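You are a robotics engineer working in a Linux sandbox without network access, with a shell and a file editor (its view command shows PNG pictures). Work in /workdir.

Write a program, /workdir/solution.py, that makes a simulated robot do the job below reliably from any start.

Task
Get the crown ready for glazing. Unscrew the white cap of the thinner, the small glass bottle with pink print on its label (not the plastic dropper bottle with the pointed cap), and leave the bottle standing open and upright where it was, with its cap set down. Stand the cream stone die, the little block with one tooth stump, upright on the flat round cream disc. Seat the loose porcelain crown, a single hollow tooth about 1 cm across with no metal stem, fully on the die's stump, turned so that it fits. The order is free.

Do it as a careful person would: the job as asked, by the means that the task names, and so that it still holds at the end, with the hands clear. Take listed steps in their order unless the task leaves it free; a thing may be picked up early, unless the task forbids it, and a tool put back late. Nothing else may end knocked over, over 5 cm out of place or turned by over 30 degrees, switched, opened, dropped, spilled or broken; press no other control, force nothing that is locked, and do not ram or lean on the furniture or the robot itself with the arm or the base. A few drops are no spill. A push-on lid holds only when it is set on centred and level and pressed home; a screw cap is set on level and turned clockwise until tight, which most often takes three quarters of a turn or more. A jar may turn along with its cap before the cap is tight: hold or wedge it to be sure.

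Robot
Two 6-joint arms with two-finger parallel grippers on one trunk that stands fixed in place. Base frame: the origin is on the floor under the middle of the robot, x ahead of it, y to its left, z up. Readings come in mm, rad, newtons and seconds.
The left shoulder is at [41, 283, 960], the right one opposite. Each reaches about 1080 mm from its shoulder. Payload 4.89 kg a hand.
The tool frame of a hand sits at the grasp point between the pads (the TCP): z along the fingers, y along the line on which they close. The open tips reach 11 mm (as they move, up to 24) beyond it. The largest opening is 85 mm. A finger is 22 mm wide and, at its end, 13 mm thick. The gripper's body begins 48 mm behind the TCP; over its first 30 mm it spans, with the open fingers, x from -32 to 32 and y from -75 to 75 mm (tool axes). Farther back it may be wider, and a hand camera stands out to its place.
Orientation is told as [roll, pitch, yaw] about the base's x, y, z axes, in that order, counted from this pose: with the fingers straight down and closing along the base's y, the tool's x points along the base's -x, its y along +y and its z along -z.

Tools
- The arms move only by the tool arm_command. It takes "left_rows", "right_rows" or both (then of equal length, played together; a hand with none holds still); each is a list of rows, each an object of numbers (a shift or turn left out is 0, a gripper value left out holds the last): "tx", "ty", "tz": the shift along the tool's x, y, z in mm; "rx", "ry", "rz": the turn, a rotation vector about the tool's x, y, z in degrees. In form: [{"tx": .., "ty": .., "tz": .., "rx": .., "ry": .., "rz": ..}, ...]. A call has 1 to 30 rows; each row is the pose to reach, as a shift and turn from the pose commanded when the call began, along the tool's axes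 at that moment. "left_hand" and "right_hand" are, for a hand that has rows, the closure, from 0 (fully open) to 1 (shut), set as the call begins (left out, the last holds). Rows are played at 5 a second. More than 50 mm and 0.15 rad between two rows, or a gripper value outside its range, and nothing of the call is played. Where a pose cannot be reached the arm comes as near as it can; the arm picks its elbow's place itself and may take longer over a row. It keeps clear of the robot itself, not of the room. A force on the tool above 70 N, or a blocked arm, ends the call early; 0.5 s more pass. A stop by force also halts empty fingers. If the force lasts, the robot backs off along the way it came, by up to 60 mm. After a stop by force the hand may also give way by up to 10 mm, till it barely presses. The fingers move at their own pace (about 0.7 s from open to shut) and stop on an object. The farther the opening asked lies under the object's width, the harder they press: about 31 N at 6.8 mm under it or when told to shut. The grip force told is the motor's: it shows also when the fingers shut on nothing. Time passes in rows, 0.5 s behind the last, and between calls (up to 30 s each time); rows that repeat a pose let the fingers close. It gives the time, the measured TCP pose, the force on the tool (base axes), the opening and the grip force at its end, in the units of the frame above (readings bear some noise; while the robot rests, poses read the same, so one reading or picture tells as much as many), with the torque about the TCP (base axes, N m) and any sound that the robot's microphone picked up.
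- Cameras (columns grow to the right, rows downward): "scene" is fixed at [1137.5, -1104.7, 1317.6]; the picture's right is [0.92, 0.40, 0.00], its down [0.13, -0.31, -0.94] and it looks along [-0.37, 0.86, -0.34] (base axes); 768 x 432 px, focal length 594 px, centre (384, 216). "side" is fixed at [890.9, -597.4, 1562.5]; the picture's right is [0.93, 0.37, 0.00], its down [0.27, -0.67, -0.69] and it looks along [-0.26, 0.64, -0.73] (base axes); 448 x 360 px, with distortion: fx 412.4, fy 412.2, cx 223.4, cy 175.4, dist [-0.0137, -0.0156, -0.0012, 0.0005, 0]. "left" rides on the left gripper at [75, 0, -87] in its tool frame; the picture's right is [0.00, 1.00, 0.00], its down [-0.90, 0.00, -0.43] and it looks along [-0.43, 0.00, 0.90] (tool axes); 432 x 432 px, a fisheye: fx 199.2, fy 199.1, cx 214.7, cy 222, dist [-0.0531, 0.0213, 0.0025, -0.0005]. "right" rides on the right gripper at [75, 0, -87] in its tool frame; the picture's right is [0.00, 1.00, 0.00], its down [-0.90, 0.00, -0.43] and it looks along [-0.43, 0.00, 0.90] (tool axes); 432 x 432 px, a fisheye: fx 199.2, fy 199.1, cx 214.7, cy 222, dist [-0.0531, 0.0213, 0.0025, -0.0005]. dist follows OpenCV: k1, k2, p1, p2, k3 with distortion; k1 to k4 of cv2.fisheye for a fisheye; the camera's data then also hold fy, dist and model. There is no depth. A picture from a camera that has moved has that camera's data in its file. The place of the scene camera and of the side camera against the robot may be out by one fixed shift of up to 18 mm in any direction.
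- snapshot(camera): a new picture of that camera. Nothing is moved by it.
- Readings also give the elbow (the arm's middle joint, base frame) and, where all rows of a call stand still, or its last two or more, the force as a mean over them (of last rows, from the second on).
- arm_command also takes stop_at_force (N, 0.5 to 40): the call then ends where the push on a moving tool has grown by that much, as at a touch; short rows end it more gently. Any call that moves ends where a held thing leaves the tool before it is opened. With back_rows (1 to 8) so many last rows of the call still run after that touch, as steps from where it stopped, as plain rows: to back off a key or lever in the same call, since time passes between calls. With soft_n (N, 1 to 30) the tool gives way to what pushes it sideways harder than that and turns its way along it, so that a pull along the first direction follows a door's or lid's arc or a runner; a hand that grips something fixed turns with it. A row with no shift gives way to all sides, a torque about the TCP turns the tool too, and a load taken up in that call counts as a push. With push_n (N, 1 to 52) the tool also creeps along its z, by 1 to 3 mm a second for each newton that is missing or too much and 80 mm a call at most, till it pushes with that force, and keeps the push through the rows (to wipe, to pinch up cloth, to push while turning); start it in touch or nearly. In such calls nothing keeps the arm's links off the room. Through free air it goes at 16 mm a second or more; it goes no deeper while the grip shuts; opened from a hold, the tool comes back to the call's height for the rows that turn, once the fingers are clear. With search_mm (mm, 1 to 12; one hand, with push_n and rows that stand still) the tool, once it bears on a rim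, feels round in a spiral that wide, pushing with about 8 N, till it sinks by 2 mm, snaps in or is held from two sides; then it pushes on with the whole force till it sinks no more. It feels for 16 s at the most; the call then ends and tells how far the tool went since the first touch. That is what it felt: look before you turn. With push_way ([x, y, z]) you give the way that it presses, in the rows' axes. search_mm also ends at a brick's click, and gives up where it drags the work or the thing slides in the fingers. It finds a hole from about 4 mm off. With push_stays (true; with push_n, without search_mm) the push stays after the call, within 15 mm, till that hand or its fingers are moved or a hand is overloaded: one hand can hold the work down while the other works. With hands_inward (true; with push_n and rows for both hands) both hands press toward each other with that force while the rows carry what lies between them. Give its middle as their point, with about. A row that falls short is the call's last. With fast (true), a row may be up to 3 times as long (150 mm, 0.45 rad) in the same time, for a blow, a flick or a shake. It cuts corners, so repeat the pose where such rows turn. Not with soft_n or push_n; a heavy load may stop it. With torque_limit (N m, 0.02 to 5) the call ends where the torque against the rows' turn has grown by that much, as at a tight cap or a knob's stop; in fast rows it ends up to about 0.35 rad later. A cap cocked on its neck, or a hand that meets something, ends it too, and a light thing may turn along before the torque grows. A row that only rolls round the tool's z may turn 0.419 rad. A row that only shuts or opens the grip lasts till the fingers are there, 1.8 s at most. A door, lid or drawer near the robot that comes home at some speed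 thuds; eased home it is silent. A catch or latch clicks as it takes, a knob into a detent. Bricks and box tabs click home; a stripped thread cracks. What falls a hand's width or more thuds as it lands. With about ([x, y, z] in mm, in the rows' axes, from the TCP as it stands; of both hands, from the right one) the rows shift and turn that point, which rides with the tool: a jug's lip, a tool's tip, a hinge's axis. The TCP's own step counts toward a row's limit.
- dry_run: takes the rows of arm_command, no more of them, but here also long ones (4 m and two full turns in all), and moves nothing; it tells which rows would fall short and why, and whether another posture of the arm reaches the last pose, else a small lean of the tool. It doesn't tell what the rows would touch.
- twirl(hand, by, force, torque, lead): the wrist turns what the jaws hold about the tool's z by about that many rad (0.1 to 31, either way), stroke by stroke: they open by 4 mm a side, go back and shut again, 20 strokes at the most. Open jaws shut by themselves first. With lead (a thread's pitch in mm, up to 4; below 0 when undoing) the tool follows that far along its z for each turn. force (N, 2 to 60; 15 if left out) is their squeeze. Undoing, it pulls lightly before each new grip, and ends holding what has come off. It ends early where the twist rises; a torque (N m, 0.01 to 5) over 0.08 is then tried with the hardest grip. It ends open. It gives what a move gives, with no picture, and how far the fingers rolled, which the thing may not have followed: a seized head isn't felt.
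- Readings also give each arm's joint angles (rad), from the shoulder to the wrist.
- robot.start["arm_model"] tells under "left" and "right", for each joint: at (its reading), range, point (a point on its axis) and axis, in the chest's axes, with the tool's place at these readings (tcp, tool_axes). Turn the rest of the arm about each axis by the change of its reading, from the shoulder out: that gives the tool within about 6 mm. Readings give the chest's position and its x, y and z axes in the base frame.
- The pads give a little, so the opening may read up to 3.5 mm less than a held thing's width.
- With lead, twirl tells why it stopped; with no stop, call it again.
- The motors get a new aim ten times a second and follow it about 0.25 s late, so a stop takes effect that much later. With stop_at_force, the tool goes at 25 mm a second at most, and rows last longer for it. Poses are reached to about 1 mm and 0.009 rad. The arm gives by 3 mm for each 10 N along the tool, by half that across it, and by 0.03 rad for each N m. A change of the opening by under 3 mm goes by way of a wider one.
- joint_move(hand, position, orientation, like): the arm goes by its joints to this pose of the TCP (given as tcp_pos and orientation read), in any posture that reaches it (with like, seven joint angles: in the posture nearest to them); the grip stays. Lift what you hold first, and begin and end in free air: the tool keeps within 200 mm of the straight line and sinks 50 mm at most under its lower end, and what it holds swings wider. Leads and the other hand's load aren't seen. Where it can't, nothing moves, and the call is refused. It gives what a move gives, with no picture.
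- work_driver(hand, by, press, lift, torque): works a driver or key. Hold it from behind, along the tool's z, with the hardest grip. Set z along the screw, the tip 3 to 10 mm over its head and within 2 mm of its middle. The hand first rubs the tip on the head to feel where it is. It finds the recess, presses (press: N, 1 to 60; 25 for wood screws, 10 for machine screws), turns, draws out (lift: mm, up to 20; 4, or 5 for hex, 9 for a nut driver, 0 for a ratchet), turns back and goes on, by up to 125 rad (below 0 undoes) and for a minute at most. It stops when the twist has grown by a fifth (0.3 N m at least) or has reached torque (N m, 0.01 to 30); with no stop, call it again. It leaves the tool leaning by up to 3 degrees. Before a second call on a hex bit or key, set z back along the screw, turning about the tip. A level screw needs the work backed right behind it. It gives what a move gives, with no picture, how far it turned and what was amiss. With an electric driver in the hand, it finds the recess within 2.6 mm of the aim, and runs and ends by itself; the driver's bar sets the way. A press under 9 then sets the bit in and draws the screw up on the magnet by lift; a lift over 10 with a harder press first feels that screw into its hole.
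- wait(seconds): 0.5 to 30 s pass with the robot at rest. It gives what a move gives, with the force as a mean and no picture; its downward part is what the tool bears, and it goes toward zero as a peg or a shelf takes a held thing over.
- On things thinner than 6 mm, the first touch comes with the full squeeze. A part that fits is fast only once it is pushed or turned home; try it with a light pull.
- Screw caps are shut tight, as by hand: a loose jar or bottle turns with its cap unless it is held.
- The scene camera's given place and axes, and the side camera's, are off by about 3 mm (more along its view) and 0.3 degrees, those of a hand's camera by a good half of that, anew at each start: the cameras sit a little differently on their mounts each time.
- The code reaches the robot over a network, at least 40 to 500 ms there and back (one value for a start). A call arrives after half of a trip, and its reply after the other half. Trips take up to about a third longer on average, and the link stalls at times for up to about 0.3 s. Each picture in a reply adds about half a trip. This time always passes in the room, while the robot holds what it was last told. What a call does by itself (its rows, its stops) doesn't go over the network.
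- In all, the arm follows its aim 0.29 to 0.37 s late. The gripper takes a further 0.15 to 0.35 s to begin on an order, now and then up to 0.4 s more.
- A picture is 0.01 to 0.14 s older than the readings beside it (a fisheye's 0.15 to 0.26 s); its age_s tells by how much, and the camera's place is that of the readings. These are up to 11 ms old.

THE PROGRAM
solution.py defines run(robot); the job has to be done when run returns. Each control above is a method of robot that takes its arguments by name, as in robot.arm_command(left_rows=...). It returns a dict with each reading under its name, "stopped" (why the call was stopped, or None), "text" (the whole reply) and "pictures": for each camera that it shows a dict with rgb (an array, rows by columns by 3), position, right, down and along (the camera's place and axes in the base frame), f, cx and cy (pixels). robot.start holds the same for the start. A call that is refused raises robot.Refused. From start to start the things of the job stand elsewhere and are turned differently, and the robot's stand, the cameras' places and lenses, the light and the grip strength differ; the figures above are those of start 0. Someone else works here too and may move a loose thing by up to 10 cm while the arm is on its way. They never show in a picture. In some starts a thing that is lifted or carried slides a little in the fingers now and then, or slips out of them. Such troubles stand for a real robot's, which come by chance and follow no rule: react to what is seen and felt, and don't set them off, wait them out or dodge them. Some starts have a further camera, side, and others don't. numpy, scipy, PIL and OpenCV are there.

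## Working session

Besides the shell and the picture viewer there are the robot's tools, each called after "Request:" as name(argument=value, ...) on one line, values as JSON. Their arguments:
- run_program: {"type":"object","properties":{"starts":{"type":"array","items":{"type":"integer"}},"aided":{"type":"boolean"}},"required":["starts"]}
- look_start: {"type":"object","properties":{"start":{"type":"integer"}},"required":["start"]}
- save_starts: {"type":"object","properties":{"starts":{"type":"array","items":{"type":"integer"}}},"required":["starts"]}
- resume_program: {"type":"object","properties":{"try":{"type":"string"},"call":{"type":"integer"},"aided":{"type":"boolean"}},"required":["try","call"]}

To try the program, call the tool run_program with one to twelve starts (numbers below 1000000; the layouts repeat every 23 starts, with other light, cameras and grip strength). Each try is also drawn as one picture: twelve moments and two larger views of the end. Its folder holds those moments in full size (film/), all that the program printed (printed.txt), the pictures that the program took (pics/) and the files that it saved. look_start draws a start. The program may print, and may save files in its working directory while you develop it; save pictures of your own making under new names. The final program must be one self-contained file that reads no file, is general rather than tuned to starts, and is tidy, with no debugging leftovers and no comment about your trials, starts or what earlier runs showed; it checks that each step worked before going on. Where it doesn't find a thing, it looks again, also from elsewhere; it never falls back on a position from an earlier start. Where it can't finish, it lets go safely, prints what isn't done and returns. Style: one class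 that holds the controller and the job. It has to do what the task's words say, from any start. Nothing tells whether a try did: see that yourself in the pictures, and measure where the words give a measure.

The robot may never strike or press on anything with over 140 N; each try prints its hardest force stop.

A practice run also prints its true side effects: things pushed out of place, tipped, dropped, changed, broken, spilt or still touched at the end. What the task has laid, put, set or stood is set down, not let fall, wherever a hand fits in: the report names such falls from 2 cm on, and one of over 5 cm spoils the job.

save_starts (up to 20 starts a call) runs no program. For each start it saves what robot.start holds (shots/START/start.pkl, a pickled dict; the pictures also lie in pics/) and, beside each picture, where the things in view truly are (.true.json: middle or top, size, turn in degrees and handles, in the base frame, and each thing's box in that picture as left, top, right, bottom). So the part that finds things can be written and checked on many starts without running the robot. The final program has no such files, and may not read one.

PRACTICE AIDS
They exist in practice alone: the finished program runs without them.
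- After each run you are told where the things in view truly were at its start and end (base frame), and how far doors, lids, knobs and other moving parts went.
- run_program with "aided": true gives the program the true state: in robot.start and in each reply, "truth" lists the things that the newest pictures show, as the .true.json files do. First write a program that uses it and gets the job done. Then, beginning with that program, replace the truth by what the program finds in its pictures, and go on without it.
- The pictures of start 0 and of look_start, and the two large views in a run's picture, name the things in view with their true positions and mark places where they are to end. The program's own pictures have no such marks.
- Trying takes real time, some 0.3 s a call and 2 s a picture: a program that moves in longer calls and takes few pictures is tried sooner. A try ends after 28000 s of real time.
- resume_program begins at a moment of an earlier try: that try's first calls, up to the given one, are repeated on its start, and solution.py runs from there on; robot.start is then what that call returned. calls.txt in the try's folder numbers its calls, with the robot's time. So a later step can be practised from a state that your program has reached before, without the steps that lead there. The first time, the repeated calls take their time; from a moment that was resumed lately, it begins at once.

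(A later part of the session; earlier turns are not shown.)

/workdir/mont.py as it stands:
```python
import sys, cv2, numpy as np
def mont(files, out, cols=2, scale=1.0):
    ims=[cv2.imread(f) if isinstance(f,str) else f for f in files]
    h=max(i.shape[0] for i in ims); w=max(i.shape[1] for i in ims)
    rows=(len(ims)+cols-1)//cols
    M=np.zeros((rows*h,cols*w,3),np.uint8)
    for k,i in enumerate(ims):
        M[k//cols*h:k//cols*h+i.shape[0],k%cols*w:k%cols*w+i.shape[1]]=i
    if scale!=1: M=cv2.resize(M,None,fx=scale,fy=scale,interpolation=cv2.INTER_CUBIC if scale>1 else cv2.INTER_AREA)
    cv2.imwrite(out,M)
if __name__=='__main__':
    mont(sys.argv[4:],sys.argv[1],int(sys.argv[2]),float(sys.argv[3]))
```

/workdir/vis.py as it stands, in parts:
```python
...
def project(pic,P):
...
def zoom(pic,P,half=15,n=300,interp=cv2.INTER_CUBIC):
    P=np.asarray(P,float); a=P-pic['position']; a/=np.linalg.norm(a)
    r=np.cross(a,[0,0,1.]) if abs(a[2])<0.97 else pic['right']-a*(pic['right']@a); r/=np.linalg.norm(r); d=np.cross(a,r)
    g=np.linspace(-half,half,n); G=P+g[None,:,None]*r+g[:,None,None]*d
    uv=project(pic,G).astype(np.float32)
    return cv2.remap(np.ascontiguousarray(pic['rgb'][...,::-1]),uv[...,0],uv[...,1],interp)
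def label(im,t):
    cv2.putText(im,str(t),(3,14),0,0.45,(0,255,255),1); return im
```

View /workdir/v/a.png

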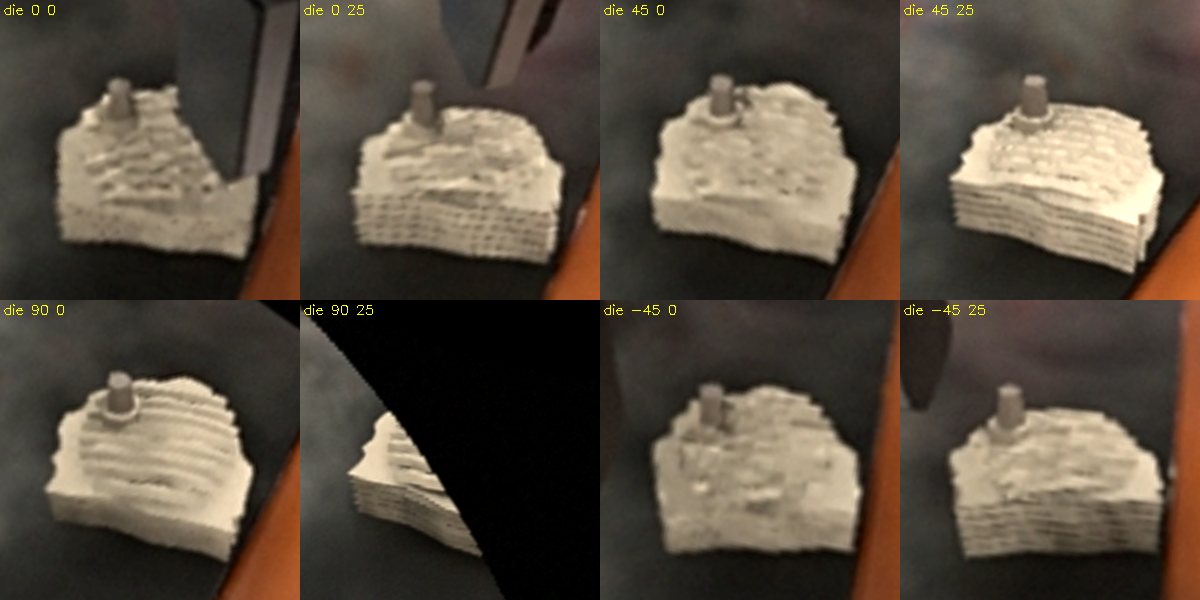

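Request:
look_start(start=14)

```text
time_s: 0.0
left_tcp_pos: [534.5, 168.5, 1020.7]
left_orientation: [0.0, 0.0, 0.0]
left_wrist_force: [0.1, 0.4, 1.0]
left_ft_torque: [-0.03, -0.05, 0.01]
left_grip_width: 85.3
left_grip_force: 0.0
left_joint angles: [0.236, 0.11, 0.0, 1.772, 1.881, 1.571, 0.236]
left_elbow: [105.1, 404.1, 1380.9]
right_tcp_pos: [531.5, -177.8, 1011.1]
right_orientation: [0.0, 0.0, 0.0]
right_wrist_force: [0.5, 0.4, -0.5]
right_ft_torque: [0.02, 0.0, 0.01]
right_grip_width: 85.0
right_grip_force: 0.0
right_joint angles: [0.218, 0.101, 0.0, 1.806, 1.908, 1.571, 0.218]
right_elbow: [100.6, -405.0, 1383.4]
chest position: [0.1, 0.0, 960.1]
chest axes: [[1.0, 0.0, 0.0], [0.0, 1.0, 0.0], [0.0, 0.0, 1.0]]
pictures: runs/004_start14/pics/000_scene.png, runs/004_start14/pics/000_right.png, runs/004_start14/pics/000_left.png, runs/004_start14/pics/000_side.png
```

View /workdir/runs/004_start14/pics/000_scene.png

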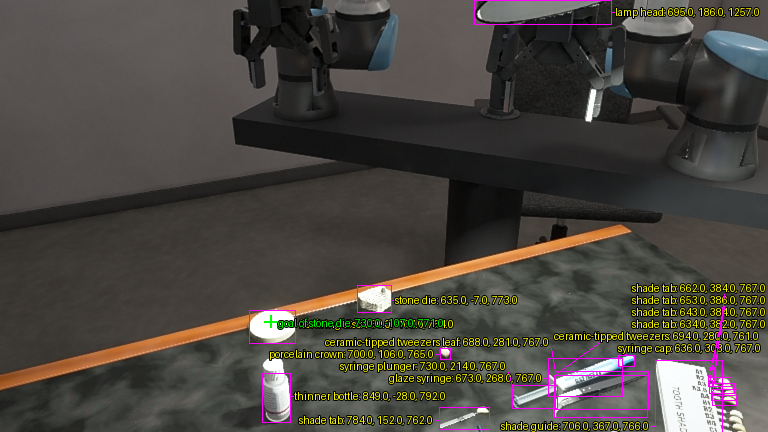

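```bash
cd /workdir; python3 - <<'E'
from vis import *
import json
# orthographic top-down view from all side/scene cameras, shifted to a common bench frame
ims=[]
acc=[]
for i in range(40):
    s=pickle.load(open(f'shots/{i}/start.pkl','rb'))
    T={}
    for c in s['pictures']:
        for t in json.load(open(f'shots/{i}/pics/000_{c}.true.json'))['things']: T[t['name']]=t
    b=np.array(T['thinner bottle']['centre']); off=b-np.array([813,-63,792])
    print(i,'side',s['pictures']['side']['position'],s['pictures']['side']['along'],s['pictures']['side']['f'],s['pictures']['scene']['f'],s['pictures']['right']['f'],s['pictures']['right']['rgb'].shape,s['pictures']['side']['rgb'].shape,s['pictures']['scene']['rgb'].shape) if i<12 else 0
    if i in (0,9,16,17,19,27):
        for c in ('scene',):
            ims.append(label(zoom(s['pictures'][c],np.array([660,151,1257])+off,200,300),(i,np.round(s['pictures'][c]['position']-off))))
mont(ims,'v/a.png',3)
E
```

```text
0 side [ 890.9 -597.4 1562.5] [-0.2571  0.638  -0.7259] 412.4 593.5 199.2 (432, 432, 3) (360, 448, 3) (432, 768, 3)
1 side [1168.2 -381.6 1319.3] [-0.7259  0.3986 -0.5606] 410.2 593.5 199.2 (432, 432, 3) (360, 448, 3) (432, 768, 3)
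2 side [1062.3 -413.4 1499.3] [-0.456   0.4918 -0.7418] 373.4 593.5 199.2 (432, 432, 3) (360, 448, 3) (432, 768, 3)
3 side [1211.2  177.4 1367.6] [-0.7666 -0.1662 -0.6202] 408.7 543.8 199.2 (432, 432, 3) (360, 448, 3) (432, 768, 3)
4 side [1101.2  438.3 1391.4] [-0.5633 -0.5889 -0.5796] 454.4 580.3 199.2 (432, 432, 3) (360, 448, 3) (432, 768, 3)
5 side [ 815.8 -615.6 1440.4] [-0.1298  0.7485 -0.6503] 488.9 593.5 199.2 (432, 432, 3) (360, 448, 3) (432, 768, 3)
6 side [1525.7 -577.  2051.9] [-0.5911  0.2813 -0.756 ] 488.9 593.5 199.2 (432, 432, 3) (360, 448, 3) (432, 768, 3)
7 side [1370.2  -13.4 1326.2] [-0.8316 -0.0081 -0.5553] 444.5 593.5 199.2 (432, 432, 3) (360, 448, 3) (432, 768, 3)
8 side [1215.6 -276.8 1428. ] [-0.6859  0.1798 -0.7051] 402.5 582.3 199.2 (432, 432, 3) (360, 448, 3) (432, 768, 3)
9 side [1012.6 -742.3 1836.3] [-0.3053  0.5246 -0.7947] 488.9 510.0 199.2 (432, 432, 3) (360, 448, 3) (432, 768, 3)
10 side [1220.7  -82.1 1534.6] [-0.5918  0.0064 -0.806 ] 431.5 538.2 199.2 (432, 432, 3) (360, 448, 3) (432, 768, 3)
11 side [1625.9 -548.6 1519.9] [-0.7652  0.3299 -0.5529] 488.9 593.5 199.2 (432, 432, 3) (360, 448, 3) (432, 768, 3)
```

View /workdir/v/a.png

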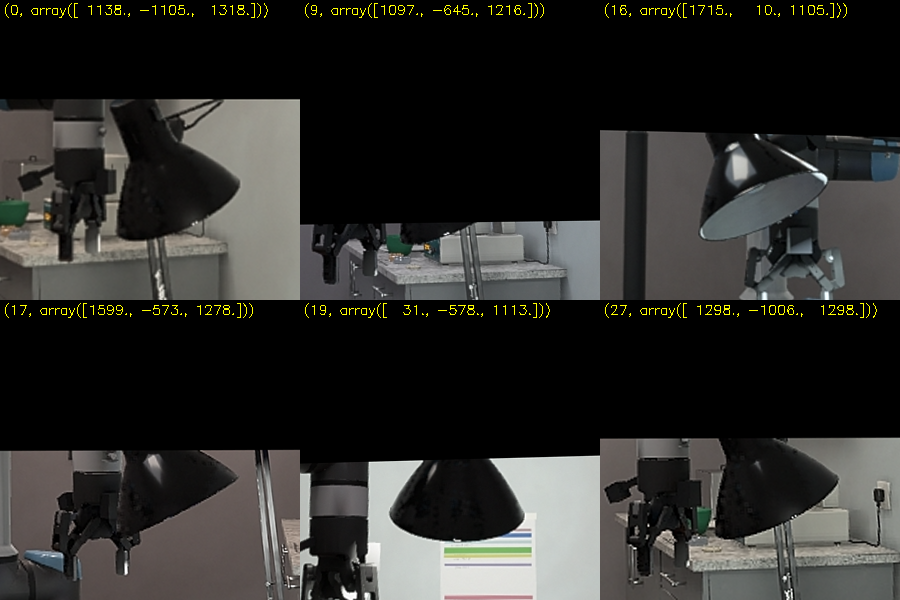

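```bash
cd /workdir; cat > lampfit.py <<'E'
from vis import *
import json
from scipy.optimize import least_squares
# fit rim circle + from true boxes (bottom, left, right sides)
obs=[]
for i in range(40):
    s=pickle.load(open(f'shots/{i}/start.pkl','rb'))
    for c in ('scene','side'):
        for t in json.load(open(f'shots/{i}/pics/000_{c}.true.json'))['things']:
            if t['name']=='lamp head' and 'box' in t:
                obs.append((s['pictures'][c],np.array(t['centre'])-[660,151,1257],t['box']))
print(len(obs))
def rim(x):
    n=np.array([x[3],x[4],-1.]);n/=np.linalg.norm(n);a=np.cross(n,[0,1,0]);a/=np.linalg.norm(a);b=np.cross(n,a)
    t=np.linspace(0,2*np.pi,200)[:,None]
    return x[:3]+x[5]*(np.cos(t)*a+np.sin(t)*b)
def res(x):
    r=[]
    for pic,off,box in obs:
        uv=project(pic,rim(x)+off); W=pic['rgb'].shape[1]
        r.append(uv[:,1].max()-box[3])
        k=uv[:,0].argmin()
        r.append(uv[k,0]-box[0] if box[0]>1 and box[3]>55 else 0)
        k=uv[:,0].argmax()
        r.append(uv[k,0]-box[2] if box[2]<W-2 and box[3]>55 else 0)
    return np.array(r)
o=least_squares(res,[685,165,1175,.3,.2,90],loss='soft_l1')
print(o.x,np.median(abs(o.fun))); R=rim(o.x); print(R[R[:,2].argmin()],R[R[:,2].argmax()],R.min(0),R.max(0))
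E
python3 lampfit.py
python3 - <<'E'
from vis import *
from mont import mont
im=cv2.imread('runs/003_start0/film/06_67s.png'); print(im.shape)
im2=cv2.imread('runs/003_start0/film/10_113s.png')
L=pickle.load(open('runs/003_start0/log.pkl','rb'))
mont([cv2.convertScaleAbs(L[-2]['pic']['rgb'][:300,:450,::-1],alpha=2),cv2.convertScaleAbs(L[-1]['pic']['rgb'][:300,:,::-1],alpha=2)],'v/a.png',2,1.5)
E
```

```text
77
[6.87722710e+02 1.73164340e+02 1.17789228e+03 3.26086732e-01
 3.94557112e-01 8.99497407e+01] 0.4459474289577372
[ 637.70481456  110.63653305 1136.91131333] [ 738.84024901  234.79370275 1218.87733099] [ 601.64630751   88.94764395 1136.91131333] [ 773.79317332  257.38103637 1218.87733099]
(400, 640, 3)
```

View /workdir/v/a.png

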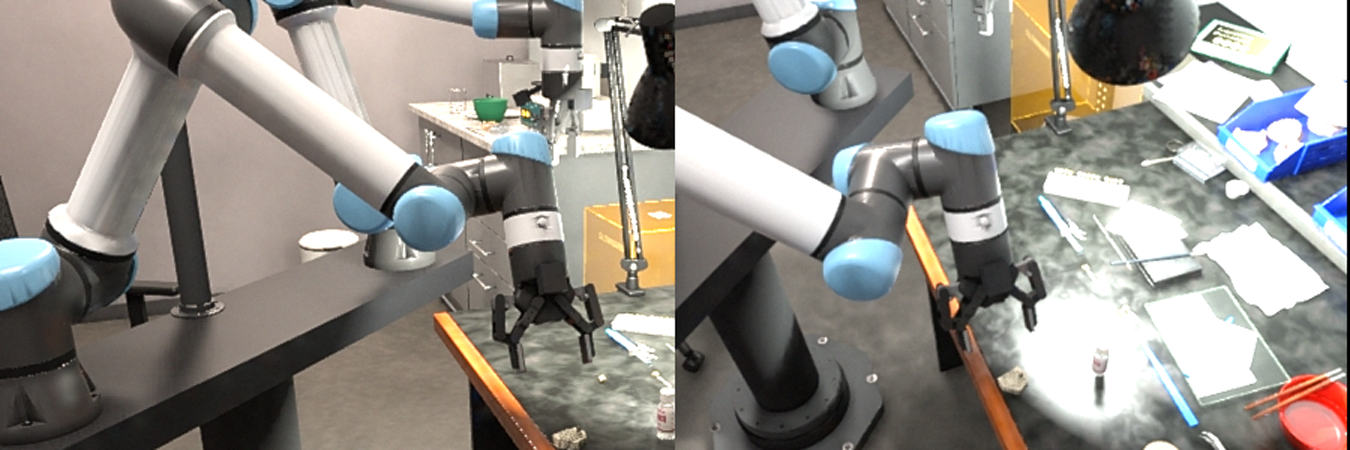

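```bash
cd /workdir; cat > lib.py <<'E'
import numpy as np, cv2, pickle, time
from scipy.spatial.transform import Rotation as Rot
R0=np.diag([-1.,1.,-1.])
def RZ(d): return Rot.from_euler('z',d,degrees=True).as_matrix()
def RY(d): return Rot.from_euler('y',d,degrees=True).as_matrix()
def RX(d): return Rot.from_euler('x',d,degrees=True).as_matrix()
def ori(yaw,tilt=0,roll=0):
    # tilt>0: fingers point ahead (along yaw), camera lower
    return RZ(yaw)@RY(-tilt)@RX(roll)@R0
def rpy(R): return Rot.from_matrix(R@R0.T).as_euler('xyz').tolist()
CAM=np.array([75.,0,-87])
def rod(a,t):
    K=np.array([[0,-a[2],a[1]],[a[2],0,-a[0]],[-a[1],a[0],0]]); return np.eye(3)+np.sin(t)*K+(1-np.cos(t))*K@K
class Arm:
    J=[0,1,3,4,5,6]
    def __init__(s,start,h):
        m=start['arm_model'][h]; o=np.array(start['chest position'])
        s.at=np.array(m['at'])[s.J]; s.rng=np.array(m['range'])[s.J]; s.pt=np.array(m['point'])[s.J]+o
        s.ax=np.array(m['axis'])[s.J]; s.ax/=np.linalg.norm(s.ax,axis=1)[:,None]
        s.tcp=np.array(m['tcp'])+o; s.R=Rot.from_matrix(np.array(m['tool_axes']).T).as_matrix()
    def fk(s,q):
        R=np.eye(3); t=np.zeros(3); P=[];A=[]
        for p,a,d in zip(s.pt,s.ax,q-s.at):
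            P.append(R@p+t);A.append(R@a); Q=rod(a,d); t=t+R@(p-Q@p); R=R@Q
        return R@s.tcp+t,R@s.R,np.array(P),np.array(A)
    def ik(s,p,R,q,it=60):
        q=q.copy()
        for _ in range(it):
            t,Rt,P,A=s.fk(q); e=np.r_[p-t,200*Rot.from_matrix(R@Rt.T).as_rotvec()]
            if np.linalg.norm(e)<0.1: break
            Jm=np.vstack([np.cross(A,t-P).T,200*A.T])
            dq=np.linalg.solve(Jm.T@Jm+9*np.eye(6),Jm.T@e); dq*=min(1,0.3/max(abs(dq).max(),1e-9))
            q=np.clip(q+dq,s.rng[:,0],s.rng[:,1])
        return q,np.linalg.norm(e)
    def caps(s,q):
        t,R,P,A=s.fk(q); z=R[:,2]
        w3=t-242*z; w2=P[4]; w1=P[3]; el=P[2]
        u=(w2-w1)/np.linalg.norm(w2-w1); v=(w3-w2)/np.linalg.norm(w3-w2)
        return [(el,w1,42),(w1-u*20,w2,42),(w2-v*20,w3,42),(w3-z*20,t-z*90,42),(el,el+u*130,60)]
def lampclear(caps,off=np.zeros(3)):
    n=np.array([.326,.395,-1.]);n/=np.linalg.norm(n);a=np.cross(n,[0,1,0]);a/=np.linalg.norm(a);b=np.cross(n,a)
    t=np.linspace(0,2*np.pi,36)[:,None]; c=np.array([688,173,1178.])
    pts=np.vstack([c-n*d+r*(np.cos(t)*a+np.sin(t)*b) for d,r in((0,90),(0,45),(35,72),(70,52),(105,33),(160,30))]+[np.linspace([655,229,1273],[503,507,1281],20),np.linspace([552,519,800],[503,507,1281],30)])+off
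    best=1e9
    for p,q,r in caps:
        d=q-p; k=np.clip((pts-p)@d/(d@d),0,1); best=min(best,np.linalg.norm(pts-p-k[:,None]*d,axis=1).min()-r)
    return best
class B:
    def __init__(s,robot):
        s.r=robot; s.last=robot.start; s.truth={}; s.n=0; s.log=[]; s.take(robot.start)
        s.cmd={h:s.pose(h) for h in('left','right')}
    def take(s,rep):
        s.last=dict(s.last); s.last.update(rep)
        for t in rep.get('truth',[]) or []:
            if isinstance(t,dict): s.truth[t['name']]=t
        return rep
    def pose(s,h):
        return np.array(s.last[h+'_tcp_pos'],float), Rot.from_euler('xyz',s.last[h+'_orientation']).as_matrix()@R0
    def row(s,h,p,R):
        p0,Rc=s.cmd[h]
        return dict(zip(('tx','ty','tz','rx','ry','rz'),map(float,np.r_[Rc.T@(np.array(p,float)-p0),np.degrees(Rot.from_matrix(Rc.T@R).as_rotvec())])))
    def play(s,h,poses,grip=None,**kw):
        for i in range(0,len(poses),30):
            a={h+'_rows':[s.row(h,*x) for x in poses[i:i+30]]}; a.update(kw)
            if grip is not None: a[h+'_hand']=grip
            rep=s.take(s.r.arm_command(**a))
            s.cmd[h]=poses[i:i+30][-1]
            if rep['stopped'] or 'push_n' in kw or 'soft_n' in kw: s.cmd[h]=s.pose(h); print(rep['text'].split('time_s')[0][:400],rep['stopped']); break
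        p,R=poses[-1]; q,Rq=s.pose(h)
        print('move',h,np.round(p,1),'err',np.round(q-p,1),np.round(Rot.from_matrix(Rq@R.T).as_rotvec(),3),'F',rep[h+'_wrist_force'],'w',rep[h+'_grip_width'],rep['stopped'] or '')
        return rep
    def line(s,a,b,step=40,astep=0.13):
        d=np.array(b[0],float)-a[0]; rv=Rot.from_matrix(a[1].T@b[1]).as_rotvec()
        n=max(1,int(np.ceil(max(np.linalg.norm(d)/step,np.linalg.norm(rv)/astep))))
        return [(a[0]+d*k/n,a[1]@Rot.from_rotvec(rv*k/n).as_matrix()) for k in range(1,n+1)]
    def move(s,h,p,R=None,grip=None,step=40,astep=0.13,hold=0,**kw):
        if R is None: R=s.cmd[h][1]
        P=s.line(s.cmd[h],(p,R),step,astep)
        return s.play(h,P+[P[-1]]*hold,grip,**kw)
    def path(s,h,ways,grip=None,step=40,astep=0.13,hold=0,**kw):
        P=[s.cmd[h]]
        for w in ways: P+=s.line(P[-1],w,step,astep)
        return s.play(h,P[1:]+[P[-1]]*hold,grip,**kw)
    def grip(s,h,v,n=1):
        rep=s.take(s.r.arm_command(**{h+'_rows':[{}]*n,h+'_hand':v}))
        print('grip',h,v,rep[h+'_grip_width'],rep[h+'_grip_force'],rep[h+'_wrist_force'],rep['stopped'])
        return rep
    def snap(s,c,tag=''):
        rep=s.take(s.r.snapshot(camera=c))
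        pic=rep['pictures'][c]
        s.log.append(dict(tag=tag,cam=c,pic=pic,read={k:v for k,v in s.last.items() if k not in('pictures','arm_model')}))
        return pic
    def save(s): pickle.dump(s.log,open('log.pkl','wb'))
    def campose(s,target,yaw,tilt,dist,elev):
        # camera at dist from target, seen at elevation elev, from direction -yaw
        R=ori(yaw,tilt)
        c=np.array(target,float)+dist*(RZ(yaw)@np.array([-np.cos(np.radians(elev)),0,np.sin(np.radians(elev))]))
        return c-R@CAM,R
E
python3 - <<'E'
exec(open('lib.py').read())
st=pickle.load(open('shots/14/start.pkl','rb'))
A=Arm(st,'right'); off=np.array([35,35,0])
for name,t in (('die',[635,-7,780]),('crown',[700,106,765])):
  for tilt,dist,elev in ((0,110,80),(25,65,65),(40,50,40)):
    q=A.at.copy(); out=[]
    for yaw in list(range(0,181,30))+list(range(150,-181,-30)):
        p,R=B.campose(None,t,yaw,tilt,dist,elev); q,e=A.ik(p,R,q); c=A.caps(q)
        out.append((yaw,int(e),int(lampclear(c,off)),round(float(q[5]),1)))
    print(name,tilt,p[2],out[6:])
E
```

```text
die 0 801.3288528313428 [(180, 0, 151, -2.7), (150, 0, 126, -2.1), (120, 0, 101, -1.6), (90, 0, 83, -1.1), (60, 0, 80, -0.6), (30, 0, 92, -0.1), (0, 0, 114, 0.4), (-30, 0, 139, 0.9), (-60, 0, 161, 1.4), (-90, 0, 175, 1.9), (-120, 0, 178, 2.5), (-150, 0, 169, 3.0), (-180, 111, 151, 3.1)]
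die 25 791.7575983157461 [(180, 0, 136, -2.8), (150, 0, 150, -2.3), (120, 0, 163, -1.7), (90, 0, 171, -1.1), (60, 0, 172, -0.6), (30, 0, 167, -0.1), (0, 0, 156, 0.4), (-30, 0, 142, 0.9), (-60, 0, 129, 1.5), (-90, 0, 120, 2.1), (-120, 0, 119, 2.6), (-150, 1, 125, 3.1), (-180, 93, 136, 3.1)]
die 40 793.7025846594663 [(180, 0, 157, -2.8), (150, 0, 190, -2.4), (120, 0, 219, -1.8), (90, 0, 235, -1.2), (60, 0, 237, -0.6), (30, 0, 228, -0.1), (0, 0, 204, 0.4), (-30, 0, 171, 0.9), (-60, 0, 138, 1.6), (-90, 0, 117, 2.2), (-120, 0, 114, 2.7), (-150, 4, 129, 3.1), (-180, 78, 157, 3.1)]
crown 0 786.3288528313428 [(180, 0, 59, -2.6), (150, 0, 49, -2.0), (120, 0, 46, -1.5), (90, 0, 51, -1.0), (60, 0, 56, -0.5), (30, 0, 58, 0.0), (0, 0, 61, 0.5), (-30, 0, 68, 1.0), (-60, 0, 75, 1.5), (-90, 0, 79, 2.0), (-120, 0, 77, 2.6), (-150, 17, 70, 3.1), (-180, 129, 59, 3.1)]
crown 25 776.7575983157461 [(180, 0, 89, -2.7), (150, 0, 92, -2.2), (120, 0, 95, -1.6), (90, 0, 95, -1.0), (60, 0, 94, -0.5), (30, 0, 91, 0.0), (0, 0, 86, 0.5), (-30, 0, 82, 1.0), (-60, 0, 81, 1.6), (-90, 0, 82, 2.2), (-120, 0, 83, 2.7), (-150, 17, 81, 3.1), (-180, 111, 89, 3.1)]
crown 40 778.7025846594663 [(180, 0, 82, -2.8), (150, 0, 126, -2.3), (120, 0, 152, -1.7), (90, 0, 156, -1.0), (60, 0, 154, -0.5), (30, 0, 145, 0.0), (0, 0, 132, 0.5), (-30, 0, 121, 1.0), (-60, 0, 118, 1.7), (-90, 0, 93, 2.3), (-120, 0, 62, 2.8), (-150, 163, 217, 3.1), (-180, 93, 82, 3.1)]
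```

```bash
cd /workdir; cat > e2.py <<'E'
def run(robot):
    b=B(robot); h='right'
    try:
        b.path(h,[([520,-150,900],ori(0)),([600,-40,830],ori(0))])
        b.snap(h,'over')
        for name,key,zt,sets in (('die','stone die',778,((25,66,70),(42,56,36))),('crown','porcelain crown',765,((25,75,80),(45,62,38)))):
            for k,(tilt,dist,elev) in enumerate(sets):
                yaws=list(range(-120,181,30))
                for j,yaw in enumerate(yaws[::-1] if k else yaws):
                    t=np.array(b.truth[key]['centre']); t[2]=zt
                    p,R=b.campose(t,yaw,tilt,dist,elev)
                    if j==0:
                        q=b.cmd[h][0]
                        b.path(h,[([q[0],q[1],830],b.cmd[h][1]),([p[0],p[1],830],R),(p,R)])
                    else: b.move(h,p,R)
                    b.snap(h,f'{name} {yaw} {tilt}')
        b.snap('scene');b.snap('side')
    finally:
        b.save()
E
cat lib.py e2.py > solution.py
```

```text
(no output)
```

Request:
run_program(starts=[14], aided=true)

```text
start 14: the program ran to its end; ended at 89 s after 92 calls; force stops 3, the hardest at 120 N; side effects: none; picture: runs/005_start14/film.png
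truly, at the start (base frame, mm): thinner bottle middle [849.0, -28.0, 792.0], turned -45.0 degrees; stone die middle [635.0, -7.0, 773.0], turned -32.0 degrees; flat firing disc middle [730.0, -107.0, 764.0], turned -14.0 degrees; lamp head middle [695.0, 186.0, 1257.0], turned to -0.0 degrees (shut 0.0, open 35.0); syringe cap middle [636.0, 303.0, 767.0], turned 137.0 degrees; glaze syringe middle [673.0, 268.0, 767.0], turned 137.0 degrees; porcelain crown middle [700.0, 106.0, 765.0], turned -45.0 degrees; ceramic-tipped tweezers leaf middle [688.0, 281.0, 767.0], turned to 4.5 degrees (shut 0.0, open 4.0); ceramic-tipped tweezers middle [694.0, 280.0, 761.0], turned -45.0 degrees; syringe plunger middle [730.0, 214.0, 767.0], slid to -0.0 (shut 0.0, open 45.0); shade tab middle [634.0, 382.0, 767.0], turned 5.0 degrees; shade tab middle [784.0, 152.0, 762.0], turned 46.0 degrees; shade tab middle [643.0, 384.0, 767.0], turned 5.0 degrees; shade tab middle [653.0, 386.0, 767.0], turned 5.0 degrees; shade tab middle [662.0, 384.0, 767.0], turned 5.0 degrees; shade guide middle [706.0, 367.0, 766.0], turned 5.0 degrees
truly, at the end (base frame, mm): thinner bottle middle [849.0, -28.0, 792.0], turned -45.0 degrees; stone die middle [635.0, -7.0, 773.0], turned -32.0 degrees; flat firing disc middle [730.0, -107.0, 764.0], turned -14.0 degrees; porcelain crown middle [700.0, 106.0, 765.0], turned -45.0 degrees; shade tab middle [784.0, 152.0, 762.0], turned 46.0 degrees; shade tab middle [866.0, 73.0, 762.0], turned 33.0 degrees; syringe plunger middle [730.0, 214.0, 767.0], slid to -0.0 (shut 0.0, open 45.0); shade tab middle [876.0, 90.0, 762.0], turned 55.0 degrees; lid middle [849.0, -28.0, 820.0], turned -45.0 degrees; thin glaze brush middle [792.0, 247.0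, 762.0], turned -47.0 degrees; glaze syringe middle [673.0, 268.0, 767.0], turned 137.0 degrees; ceramic-tipped tweezers leaf middle [688.0, 281.0, 767.0], turned to 4.5 degrees (shut 0.0, open 4.0); ceramic-tipped tweezers middle [694.0, 280.0, 761.0], turned -45.0 degrees; stain brush middle [887.0, 220.0, 783.0], turned 31.0 degrees; palette lid middle [868.0, 257.0, 773.0], turned -48.0 degrees; stain palette middle [868.0, 257.0, 766.0], turned -48.0 degrees
truly, parts that move: lamp head turns from 0 (shut) to 35 (open) degrees: -0 at the start, -0 to -0 on the way, -0 at the end; ceramic-tipped tweezers leaf turns from 0 (shut) to 4 (open) degrees: 4.5 at the start, 4.5 to 4.5 on the way, 4.5 at the end; syringe plunger slides from 0 (shut) to 45 (open) mm: -0 at the start, -0 to -0 on the way, -0 at the end
 F [23.8, 16.4, 43.6] w 85.5 
move right [654.1 185.4 791.7] err [-112. -197.  -11.] [-0.253 -0.138  1.343] F [10.4, 22.7, 43.2] w 85.5 
move right [620.6 151.9 791.7] err [ -75.8 -195.1  -26.1] [-0.3   -0.091  1.103] F [-0.1, 0.3, -0.3] w 85.4 
move right [608.3 106.  791.7] err [ -63.5 -149.2  -26.2] [-0.27  -0.16   0.585] F [0.1, -0.5, 0.8] w 85.4 
move right [634.3 106.  794.7] err [ -92.1 -146.6  -18.2] [-0.165 -0.496  0.629] F [-0.6, -0.7, -0.4] w 85.4 
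move right [643.1 138.8 794.7] err [-116.6 -149.4  -25.3] [-0.164 -0.487  0.648] F [-10.3, -7.3, -1.4] w 84.8 
move right [667.2 162.9 794.7] err [-132.3 -137.8  -21.1] [-0.162 -0.491  0.633] F [0.2, 0.7, 0.1] w 85.4 
move right [700.  171.7 794.7] err [-147.  -120.6  -10.6] [-0.165 -0.491  0.637] F [-0.4, 1.0, 0.8] w 85.4 
 stopped in row 5 (right hand): the force on the tool passed its limit at 86 N (the readings are from after the stop); the commanded pose is now the measured one
move right [732.8 162.9 794.7] err [-168.4 -119.8   -5.3] [-0.215 -0.432  0.765] F [-1.4, -0.7, 2.2] w 85.5 stopped in row 5 (right hand): the force on the tool passed its limit at 86 N (the readings are from after the stop); the commanded pose is now the measured one
 stopped in row 3 (right hand): the force on the tool passed its limit at 120 N (the readings are from after the stop); the commanded pose is now the measured one
move right [756.9 138.8 794.7] err [-187.4  -98.2   -7.3] [-0.289 -0.261  1.18 ] F [-2.0, -1.8, 6.7] w 86.0 stopped in row 3 (right hand): the force on the tool passed its limit at 120 N (the readings are from after the stop); the commanded pose is now the measured one
 stopped in row 4 (right hand): the force on the tool passed its limit at 84 N (the readings are from after the stop); the commanded pose is now the measured one
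move right [765.7 106.  794.7] err [-186.9  -70.6   -6.9] [-0.297 -0.115  1.517] F [-1.4, -2.4, 5.4] w 85.5 stopped in row 4 (right hand): the force on the tool passed its limit at 84 N (the readings are from after the stop); the commanded pose is now the measured one
move right [756.9  73.2 794.7] err [-41.7  -9.6  -0.7] [-0.081 -0.015  0.458] F [-0.6, -0.1, 0.2] w 85.0 
move right [732.8  49.1 794.7] err [-17.5  14.4  -0.6] [-0.084  0.007  0.984] F [-0.2, 0.2, -0.1] w 85.0 
move right [700.   40.3 794.7] err [15.3 23.2 -0.6] [-0.084  0.03   1.508] F [0.3, 0.9, 0.1] w 85.0 
move right [667.2  49.1 794.7] err [48.1 14.4 -0.6] [-0.08   0.055  2.031] F [-0.5, 0.3, 0.3] w 85.0
```

```bash
cd /workdir; cut -c1-220 runs/005_start14/printed.txt | head -42; python3 -c "
from vis import *
L=pickle.load(open('runs/005_start14/log.pkl','rb'))
for l in L[:14]+L[22:27]: print(l['tag'],l['read']['right_joint angles'])
print(L[1]['read']['text'])
"
```

```text
move right [600. -40. 830.] err [-1.3 -0.6 -0.9] [-0.003  0.001  0.   ] F [-0.1, 0.1, 0.5] w 85.0 
move right [593.9 -78.2 792.9] err [ 0.2 -0.5 -0.9] [ 0.003  0.002 -0.001] F [-0.3, -0.2, -0.1] w 85.0 
move right [635.  -89.2 792.9] err [-0.1 -0.4  0.1] [-0.004  0.    -0.002] F [0.0, -0.1, -0.3] w 85.0 
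move right [676.1 -78.2 792.9] err [-0.1 -0.   0.3] [-0.002  0.003 -0.001] F [0.3, -0.4, 0.2] w 85.0 
move right [706.2 -48.1 792.9] err [-0.4  0.4  0.8] [-0.005  0.001 -0.003] F [0.4, -0.9, -0.5] w 85.0 
move right [717.2  -7.  792.9] err [-1.1  0.8  0.8] [-0.002 -0.001  0.003] F [-0.3, 0.9, 0.0] w 85.0 
move right [706.2  34.1 792.9] err [ 0.3 -0.1  0.3] [-0.005  0.001 -0.003] F [-0.1, 0.3, 0.3] w 85.0 
move right [676.1  64.2 792.9] err [ 0.8  1.  -0.3] [ 0.001 -0.002 -0.001] F [-0.3, 0.0, 0.2] w 85.0 
move right [635.   75.2 792.9] err [ 0.2 -0.5  0. ] [-0.    -0.005 -0.001] F [-0.1, -0.7, 0.4] w 85.0 
move right [593.9  64.2 792.9] err [-0.2  0.2  0.8] [ 0.001 -0.003  0.002] F [-0.2, 0.7, 0.4] w 85.0 
move right [563.8  34.1 792.9] err [ 0.6 -0.1 -0.1] [ 0.001 -0.005 -0.002] F [0.7, -0.6, -0.1] w 85.0 
move right [552.8  -7.  792.9] err [ 0.1 -0.9 -0.5] [-0.002 -0.003  0.   ] F [0.8, -0.2, 0.0] w 85.0 
move right [566.4  -7.  796.4] err [0.4 0.3 0.5] [-0.001 -0.     0.002] F [0.3, 1.0, 0.0] w 85.0 
move right [575.6  27.3 796.4] err [ 0.3 -0.6  0.4] [0.004 0.    0.   ] F [0.4, -0.6, 0.0] w 85.0 
move right [600.7  52.4 796.4] err [-0.7  0.6  0.3] [-0.003  0.002  0.002] F [0.2, -0.2, 0.6] w 85.0 
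move right [635.   61.6 796.4] err [ 0.1 -0.4  0.9] [-0.     0.001  0.002] F [0.4, 0.0, 0.1] w 85.0 
move right [669.3  52.4 796.4] err [ 0.9 -0.6  0.9] [0.004 0.002 0.001] F [0.1, -0.1, 0.7] w 85.0 
move right [694.4  27.3 796.4] err [0.4 0.5 1. ] [0.004 0.    0.004] F [0.0, -0.5, -0.4] w 85.0 
move right [703.6  -7.  796.4] err [-0.  -0.8  1.5] [-0.    -0.002 -0.001] F [-0.1, 0.6, 0.1] w 85.0 
move right [694.4 -41.3 796.4] err [-0.7 -0.5  1.9] [-0.001 -0.005  0.002] F [-0.5, 0.4, 0.2] w 85.0 
move right [669.3 -66.4 796.4] err [15.8 16.8  1.5] [-0.005  0.003  0.338] F [0.2, -0.5, 0.3] w 85.0 
move right [635.  -75.6 796.4] err [50.1 25.9  1.6] [-0.002  0.005  0.861] F [0.1, 0.2, 0.5] w 85.0 
move right [600.7 -66.4 796.4] err [84.4 16.7  1.6] [-1.000e-03  6.000e-03  1.385e+00] F [0.1, -0.7, -0.8] w 85.0 
move right [654.1  26.6 791.7] err [ 31.  -76.2   6.3] [-0.318 -0.049  1.375] F [-0.7, -0.1, -0.3] w 85.0 
move right [700.   14.3 791.7] err [  5.8 -22.1   4.3] [-0.323 -0.055  1.371] F [0.5, 0.7, -0.1] w 85.0 
move right [745.9  26.6 791.7] err [-42.   13.3  -5.6] [-0.32  -0.056  1.374] F [1.8, 0.3, 2.7] w 85.5 
move right [779.4  60.1 791.7] err [-99.   16.3 -14.9] [-0.314 -0.062  1.373] F [6.8, -2.6, 12.1] w 82.4 
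move right [791.7 106.  791.7] err [-151.3  -10.1  -23.6] [-0.318 -0.062  1.375] F [8.9, 0.8, 17.2] w 80.6 
move right [779.4 151.9 791.7] err [-179.   -61.   -23.2] [-0.34  -0.088  1.351] F [19.1, -5.8, 34.9] w 82.1 
move right [745.9 185.4 791.7] err [-179.8 -118.4  -21.4] [-0.342 -0.125  1.337] F [25.3, -0.7, 42.3] w 84.9 
move right [700.  197.7 791.7] err [-155.  -166.8  -17.8] [-0.287 -0.165  1.335] F [23.8, 16.4, 43.6] w 85.5 
move right [654.1 185.4 791.7] err [-112. -197.  -11.] [-0.253 -0.138  1.343] F [10.4, 22.7, 43.2] w 85.5 
move right [620.6 151.9 791.7] err [ -75.8 -195.1  -26.1] [-0.3   -0.091  1.103] F [-0.1, 0.3, -0.3] w 85.4 
move right [608.3 106.  791.7] err [ -63.5 -149.2  -26.2] [-0.27  -0.16   0.585] F [0.1, -0.5, 0.8] w 85.4 
move right [634.3 106.  794.7] err [ -92.1 -146.6  -18.2] [-0.165 -0.496  0.629] F [-0.6, -0.7, -0.4] w 85.4 
move right [643.1 138.8 794.7] err [-116.6 -149.4  -25.3] [-0.164 -0.487  0.648] F [-10.3, -7.3, -1.4] w 84.8 
move right [667.2 162.9 794.7] err [-132.3 -137.8  -21.1] [-0.162 -0.491  0.633] F [0.2, 0.7, 0.1] w 85.4 
move right [700.  171.7 794.7] err [-147.  -120.6  -10.6] [-0.165 -0.491  0.637] F [-0.4, 1.0, 0.8] w 85.4 
 stopped in row 5 (right hand): the force on the tool passed its limit at 86 N (the readings are from after the stop); the commanded pose is now the measured one
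move right [732.8 162.9 794.7] err [-168.4 -119.8   -5.3] [-0.215 -0.432  0.765] F [-1.4, -0.7, 2.2] w 85.5 stopped in row 5 (right hand): the force on the tool passed its limit at 86 N (the readings are from after the s
 stopped in row 3 (right hand): the force on the tool passed its limit at 120 N (the readings are from after the stop); the commanded pose is now the measured one
move right [756.9 138.8 794.7] err [-187.4  -98.2   -7.3] [-0.289 -0.261  1.18 ] F [-2.0, -1.8, 6.7] w 86.0 stopped in row 3 (right hand): the force on the tool passed its limit at 120 N (the readings are from after the 
over [0.41, 0.592, 0.0, 1.641, 2.229, 1.573, 0.41]
die -120 25 [0.447, 0.766, 0.0, 1.396, 1.796, 1.808, 2.585]
die -90 25 [0.459, 0.768, 0.0, 1.442, 2.004, 1.962, 2.072]
die -60 25 [0.461, 0.778, 0.0, 1.492, 2.297, 2.005, 1.504]
die -30 25 [0.459, 0.799, 0.0, 1.522, 2.573, 1.936, 0.937]
die 0 25 [0.447, 0.815, 0.0, 1.543, 2.754, 1.754, 0.407]
die 30 25 [0.431, 0.819, 0.0, 1.546, 2.796, 1.536, -0.084]
die 60 25 [0.417, 0.806, 0.0, 1.552, 2.721, 1.319, -0.583]
die 90 25 [0.405, 0.778, 0.0, 1.546, 2.513, 1.173, -1.129]
die 120 25 [0.403, 0.756, 0.0, 1.51, 2.213, 1.138, -1.703]
die 150 25 [0.408, 0.752, 0.0, 1.45, 1.936, 1.225, -2.255]
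die 180 25 [0.421, 0.759, 0.0, 1.4, 1.759, 1.4, -2.756]
die 180 42 [0.382, 0.944, 0.0, 1.072, 1.319, 1.319, -2.85]
die 150 42 [0.328, 0.86, 0.0, 1.276, 1.599, 1.04, -2.44]
die -120 42 [0.564, 0.846, 0.0, 1.555, 2.655, 2.267, 1.18]
crown -120 25 [0.564, 0.846, 0.0, 1.555, 2.655, 2.267, 1.18]
crown -90 25 [0.56, 0.881, 0.0, 1.548, 2.901, 2.129, 0.578]
crown -60 25 [0.553, 0.892, 0.0, 1.545, 2.988, 1.913, 0.059]
crown -30 25 [0.541, 0.873, 0.0, 1.557, 2.946, 1.686, -0.415]
taken
```

```bash
cd /workdir; python3 -c "
from vis import *
L=pickle.load(open('runs/005_start14/log.pkl','rb'))
def nz(im): return cv2.convertScaleAbs(im,alpha=240/np.percentile(im,99))
mont([label(nz(zoom(l['pic'],[635,-7,776],30,320)),l['tag']) for l in L[1:21]],'v/a.png',5)
"
```

```text
(no output)
```

View /workdir/v/a.png

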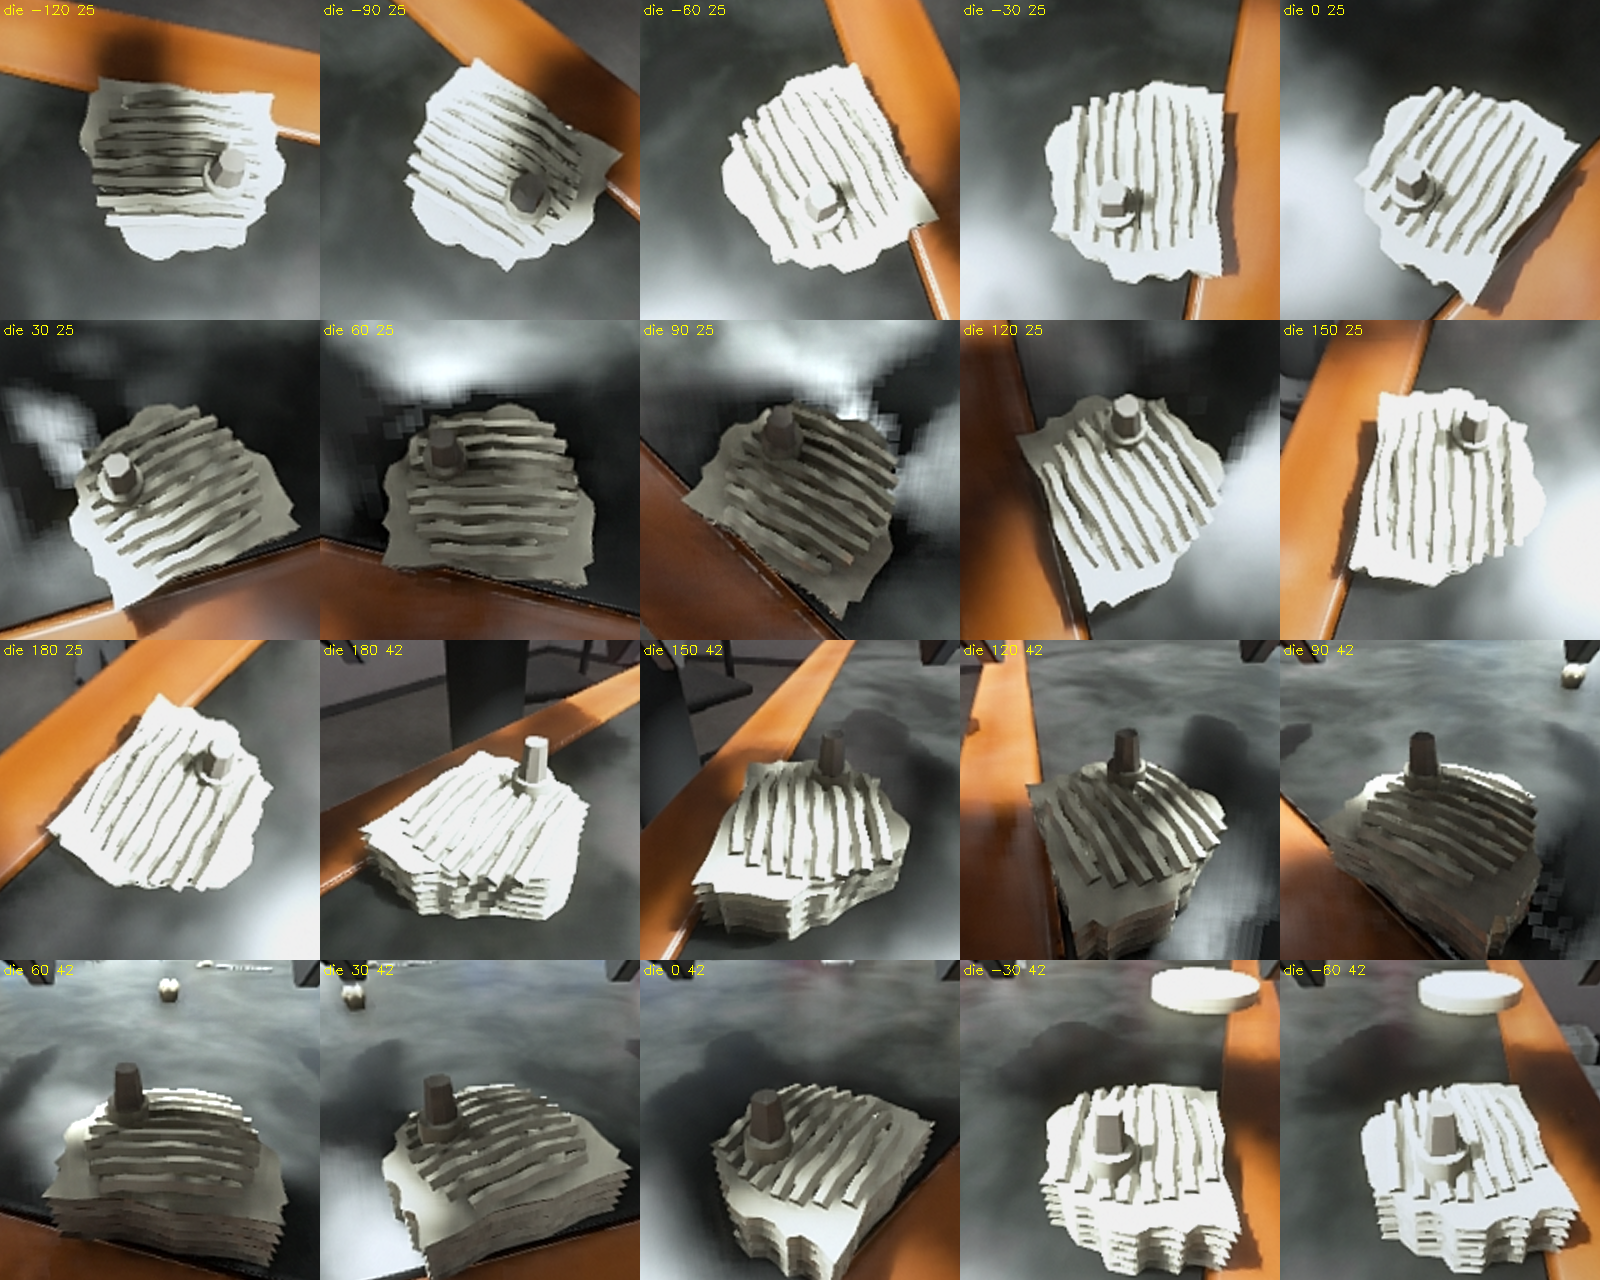

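```bash
cd /workdir; cat >> vis.py <<'E'
def ray(pic,uv):
    uv=np.asarray(uv,float); x=(uv[...,0]-pic['cx'])/pic['f']; y=(uv[...,1]-pic['cy'])/pic.get('fy',pic['f'])
    if pic.get('model')=='fisheye':
        td=np.hypot(x,y); th=td.copy(); k=pic['dist']
        for _ in range(8):
            t2=th*th; th=td/(1+t2*(k[0]+t2*(k[1]+t2*(k[2]+t2*k[3]))))
        s=np.sin(th)/np.maximum(td,1e-9); x,y,z=x*s,y*s,np.cos(th)
    else: z=np.ones_like(x)
    d=x[...,None]*pic['right']+y[...,None]*pic['down']+z[...,None]*pic['along']
    return d/np.linalg.norm(d,axis=-1,keepdims=True)
def zpt(pic,P,half,n,u,v):
    P=np.asarray(P,float); a=P-pic['position']; a/=np.linalg.norm(a)
    r=np.cross(a,[0,0,1.]) if abs(a[2])<0.97 else pic['right']-a*(pic['right']@a); r/=np.linalg.norm(r); d=np.cross(a,r)
    g=lambda k:-half+2*half*k/(n-1)
    X=P+g(u)*r+g(v)*d-pic['position']; return X/np.linalg.norm(X)
def tri(os,ds):
    A=sum(np.eye(3)-np.outer(d,d) for d in ds); b=sum((np.eye(3)-np.outer(d,d))@o for o,d in zip(os,ds))
    X=np.linalg.solve(A,b); return X,[np.linalg.norm(np.cross(X-o,d)) for o,d in zip(os,ds)]
def ortho(pic,c,yaw=0,half=15,n=300,interp=cv2.INTER_CUBIC):
    # image right = local +x, image up = local +y
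    g=np.linspace(-half,half,n); a=np.radians(yaw); ex=np.array([np.cos(a),np.sin(a),0]); ey=np.array([-np.sin(a),np.cos(a),0])
    G=np.asarray(c,float)+g[None,:,None]*ex-g[:,None,None]*ey
    uv=project(pic,G).astype(np.float32)
    return cv2.remap(np.ascontiguousarray(pic['rgb'][...,::-1]),uv[...,0],uv[...,1],interp)
def nz(im,p=99): return cv2.convertScaleAbs(im,alpha=240/np.percentile(im,p))
E
python3 -c "
from vis import *
L=pickle.load(open('runs/005_start14/log.pkl','rb'))[1:21]
pts={0:(232,161),1:(208,185),2:(183,197),3:(154,190),4:(130,175),5:(118,143),6:(122,117),8:(167,83),9:(196,93),10:(220,107),11:(216,100),13:(166,93),14:(142,95),15:(126,107),18:(148,147)}
X,e=tri([L[k]['pic']['position'] for k in pts],[zpt(L[k]['pic'],[635,-7,776],30,320,*pts[k]) for k in pts]); print(X,np.round(e,1))
mont([label(nz(ortho(l['pic'],X,-32,7,260)),l['tag']) for l in L[:11]]+[label(nz(zoom(l['pic'],X-[0,0,4],9,260)),l['tag']) for l in L[11:]],'v/a.png',5)
"
```

```text
[6.29810484e+02 5.02130759e-01 7.85747256e+02] [3.2 2.5 3.  3.  3.  2.3 2.1 2.7 2.5 2.8 2.7 2.1 1.9 2.3 2.5]
```

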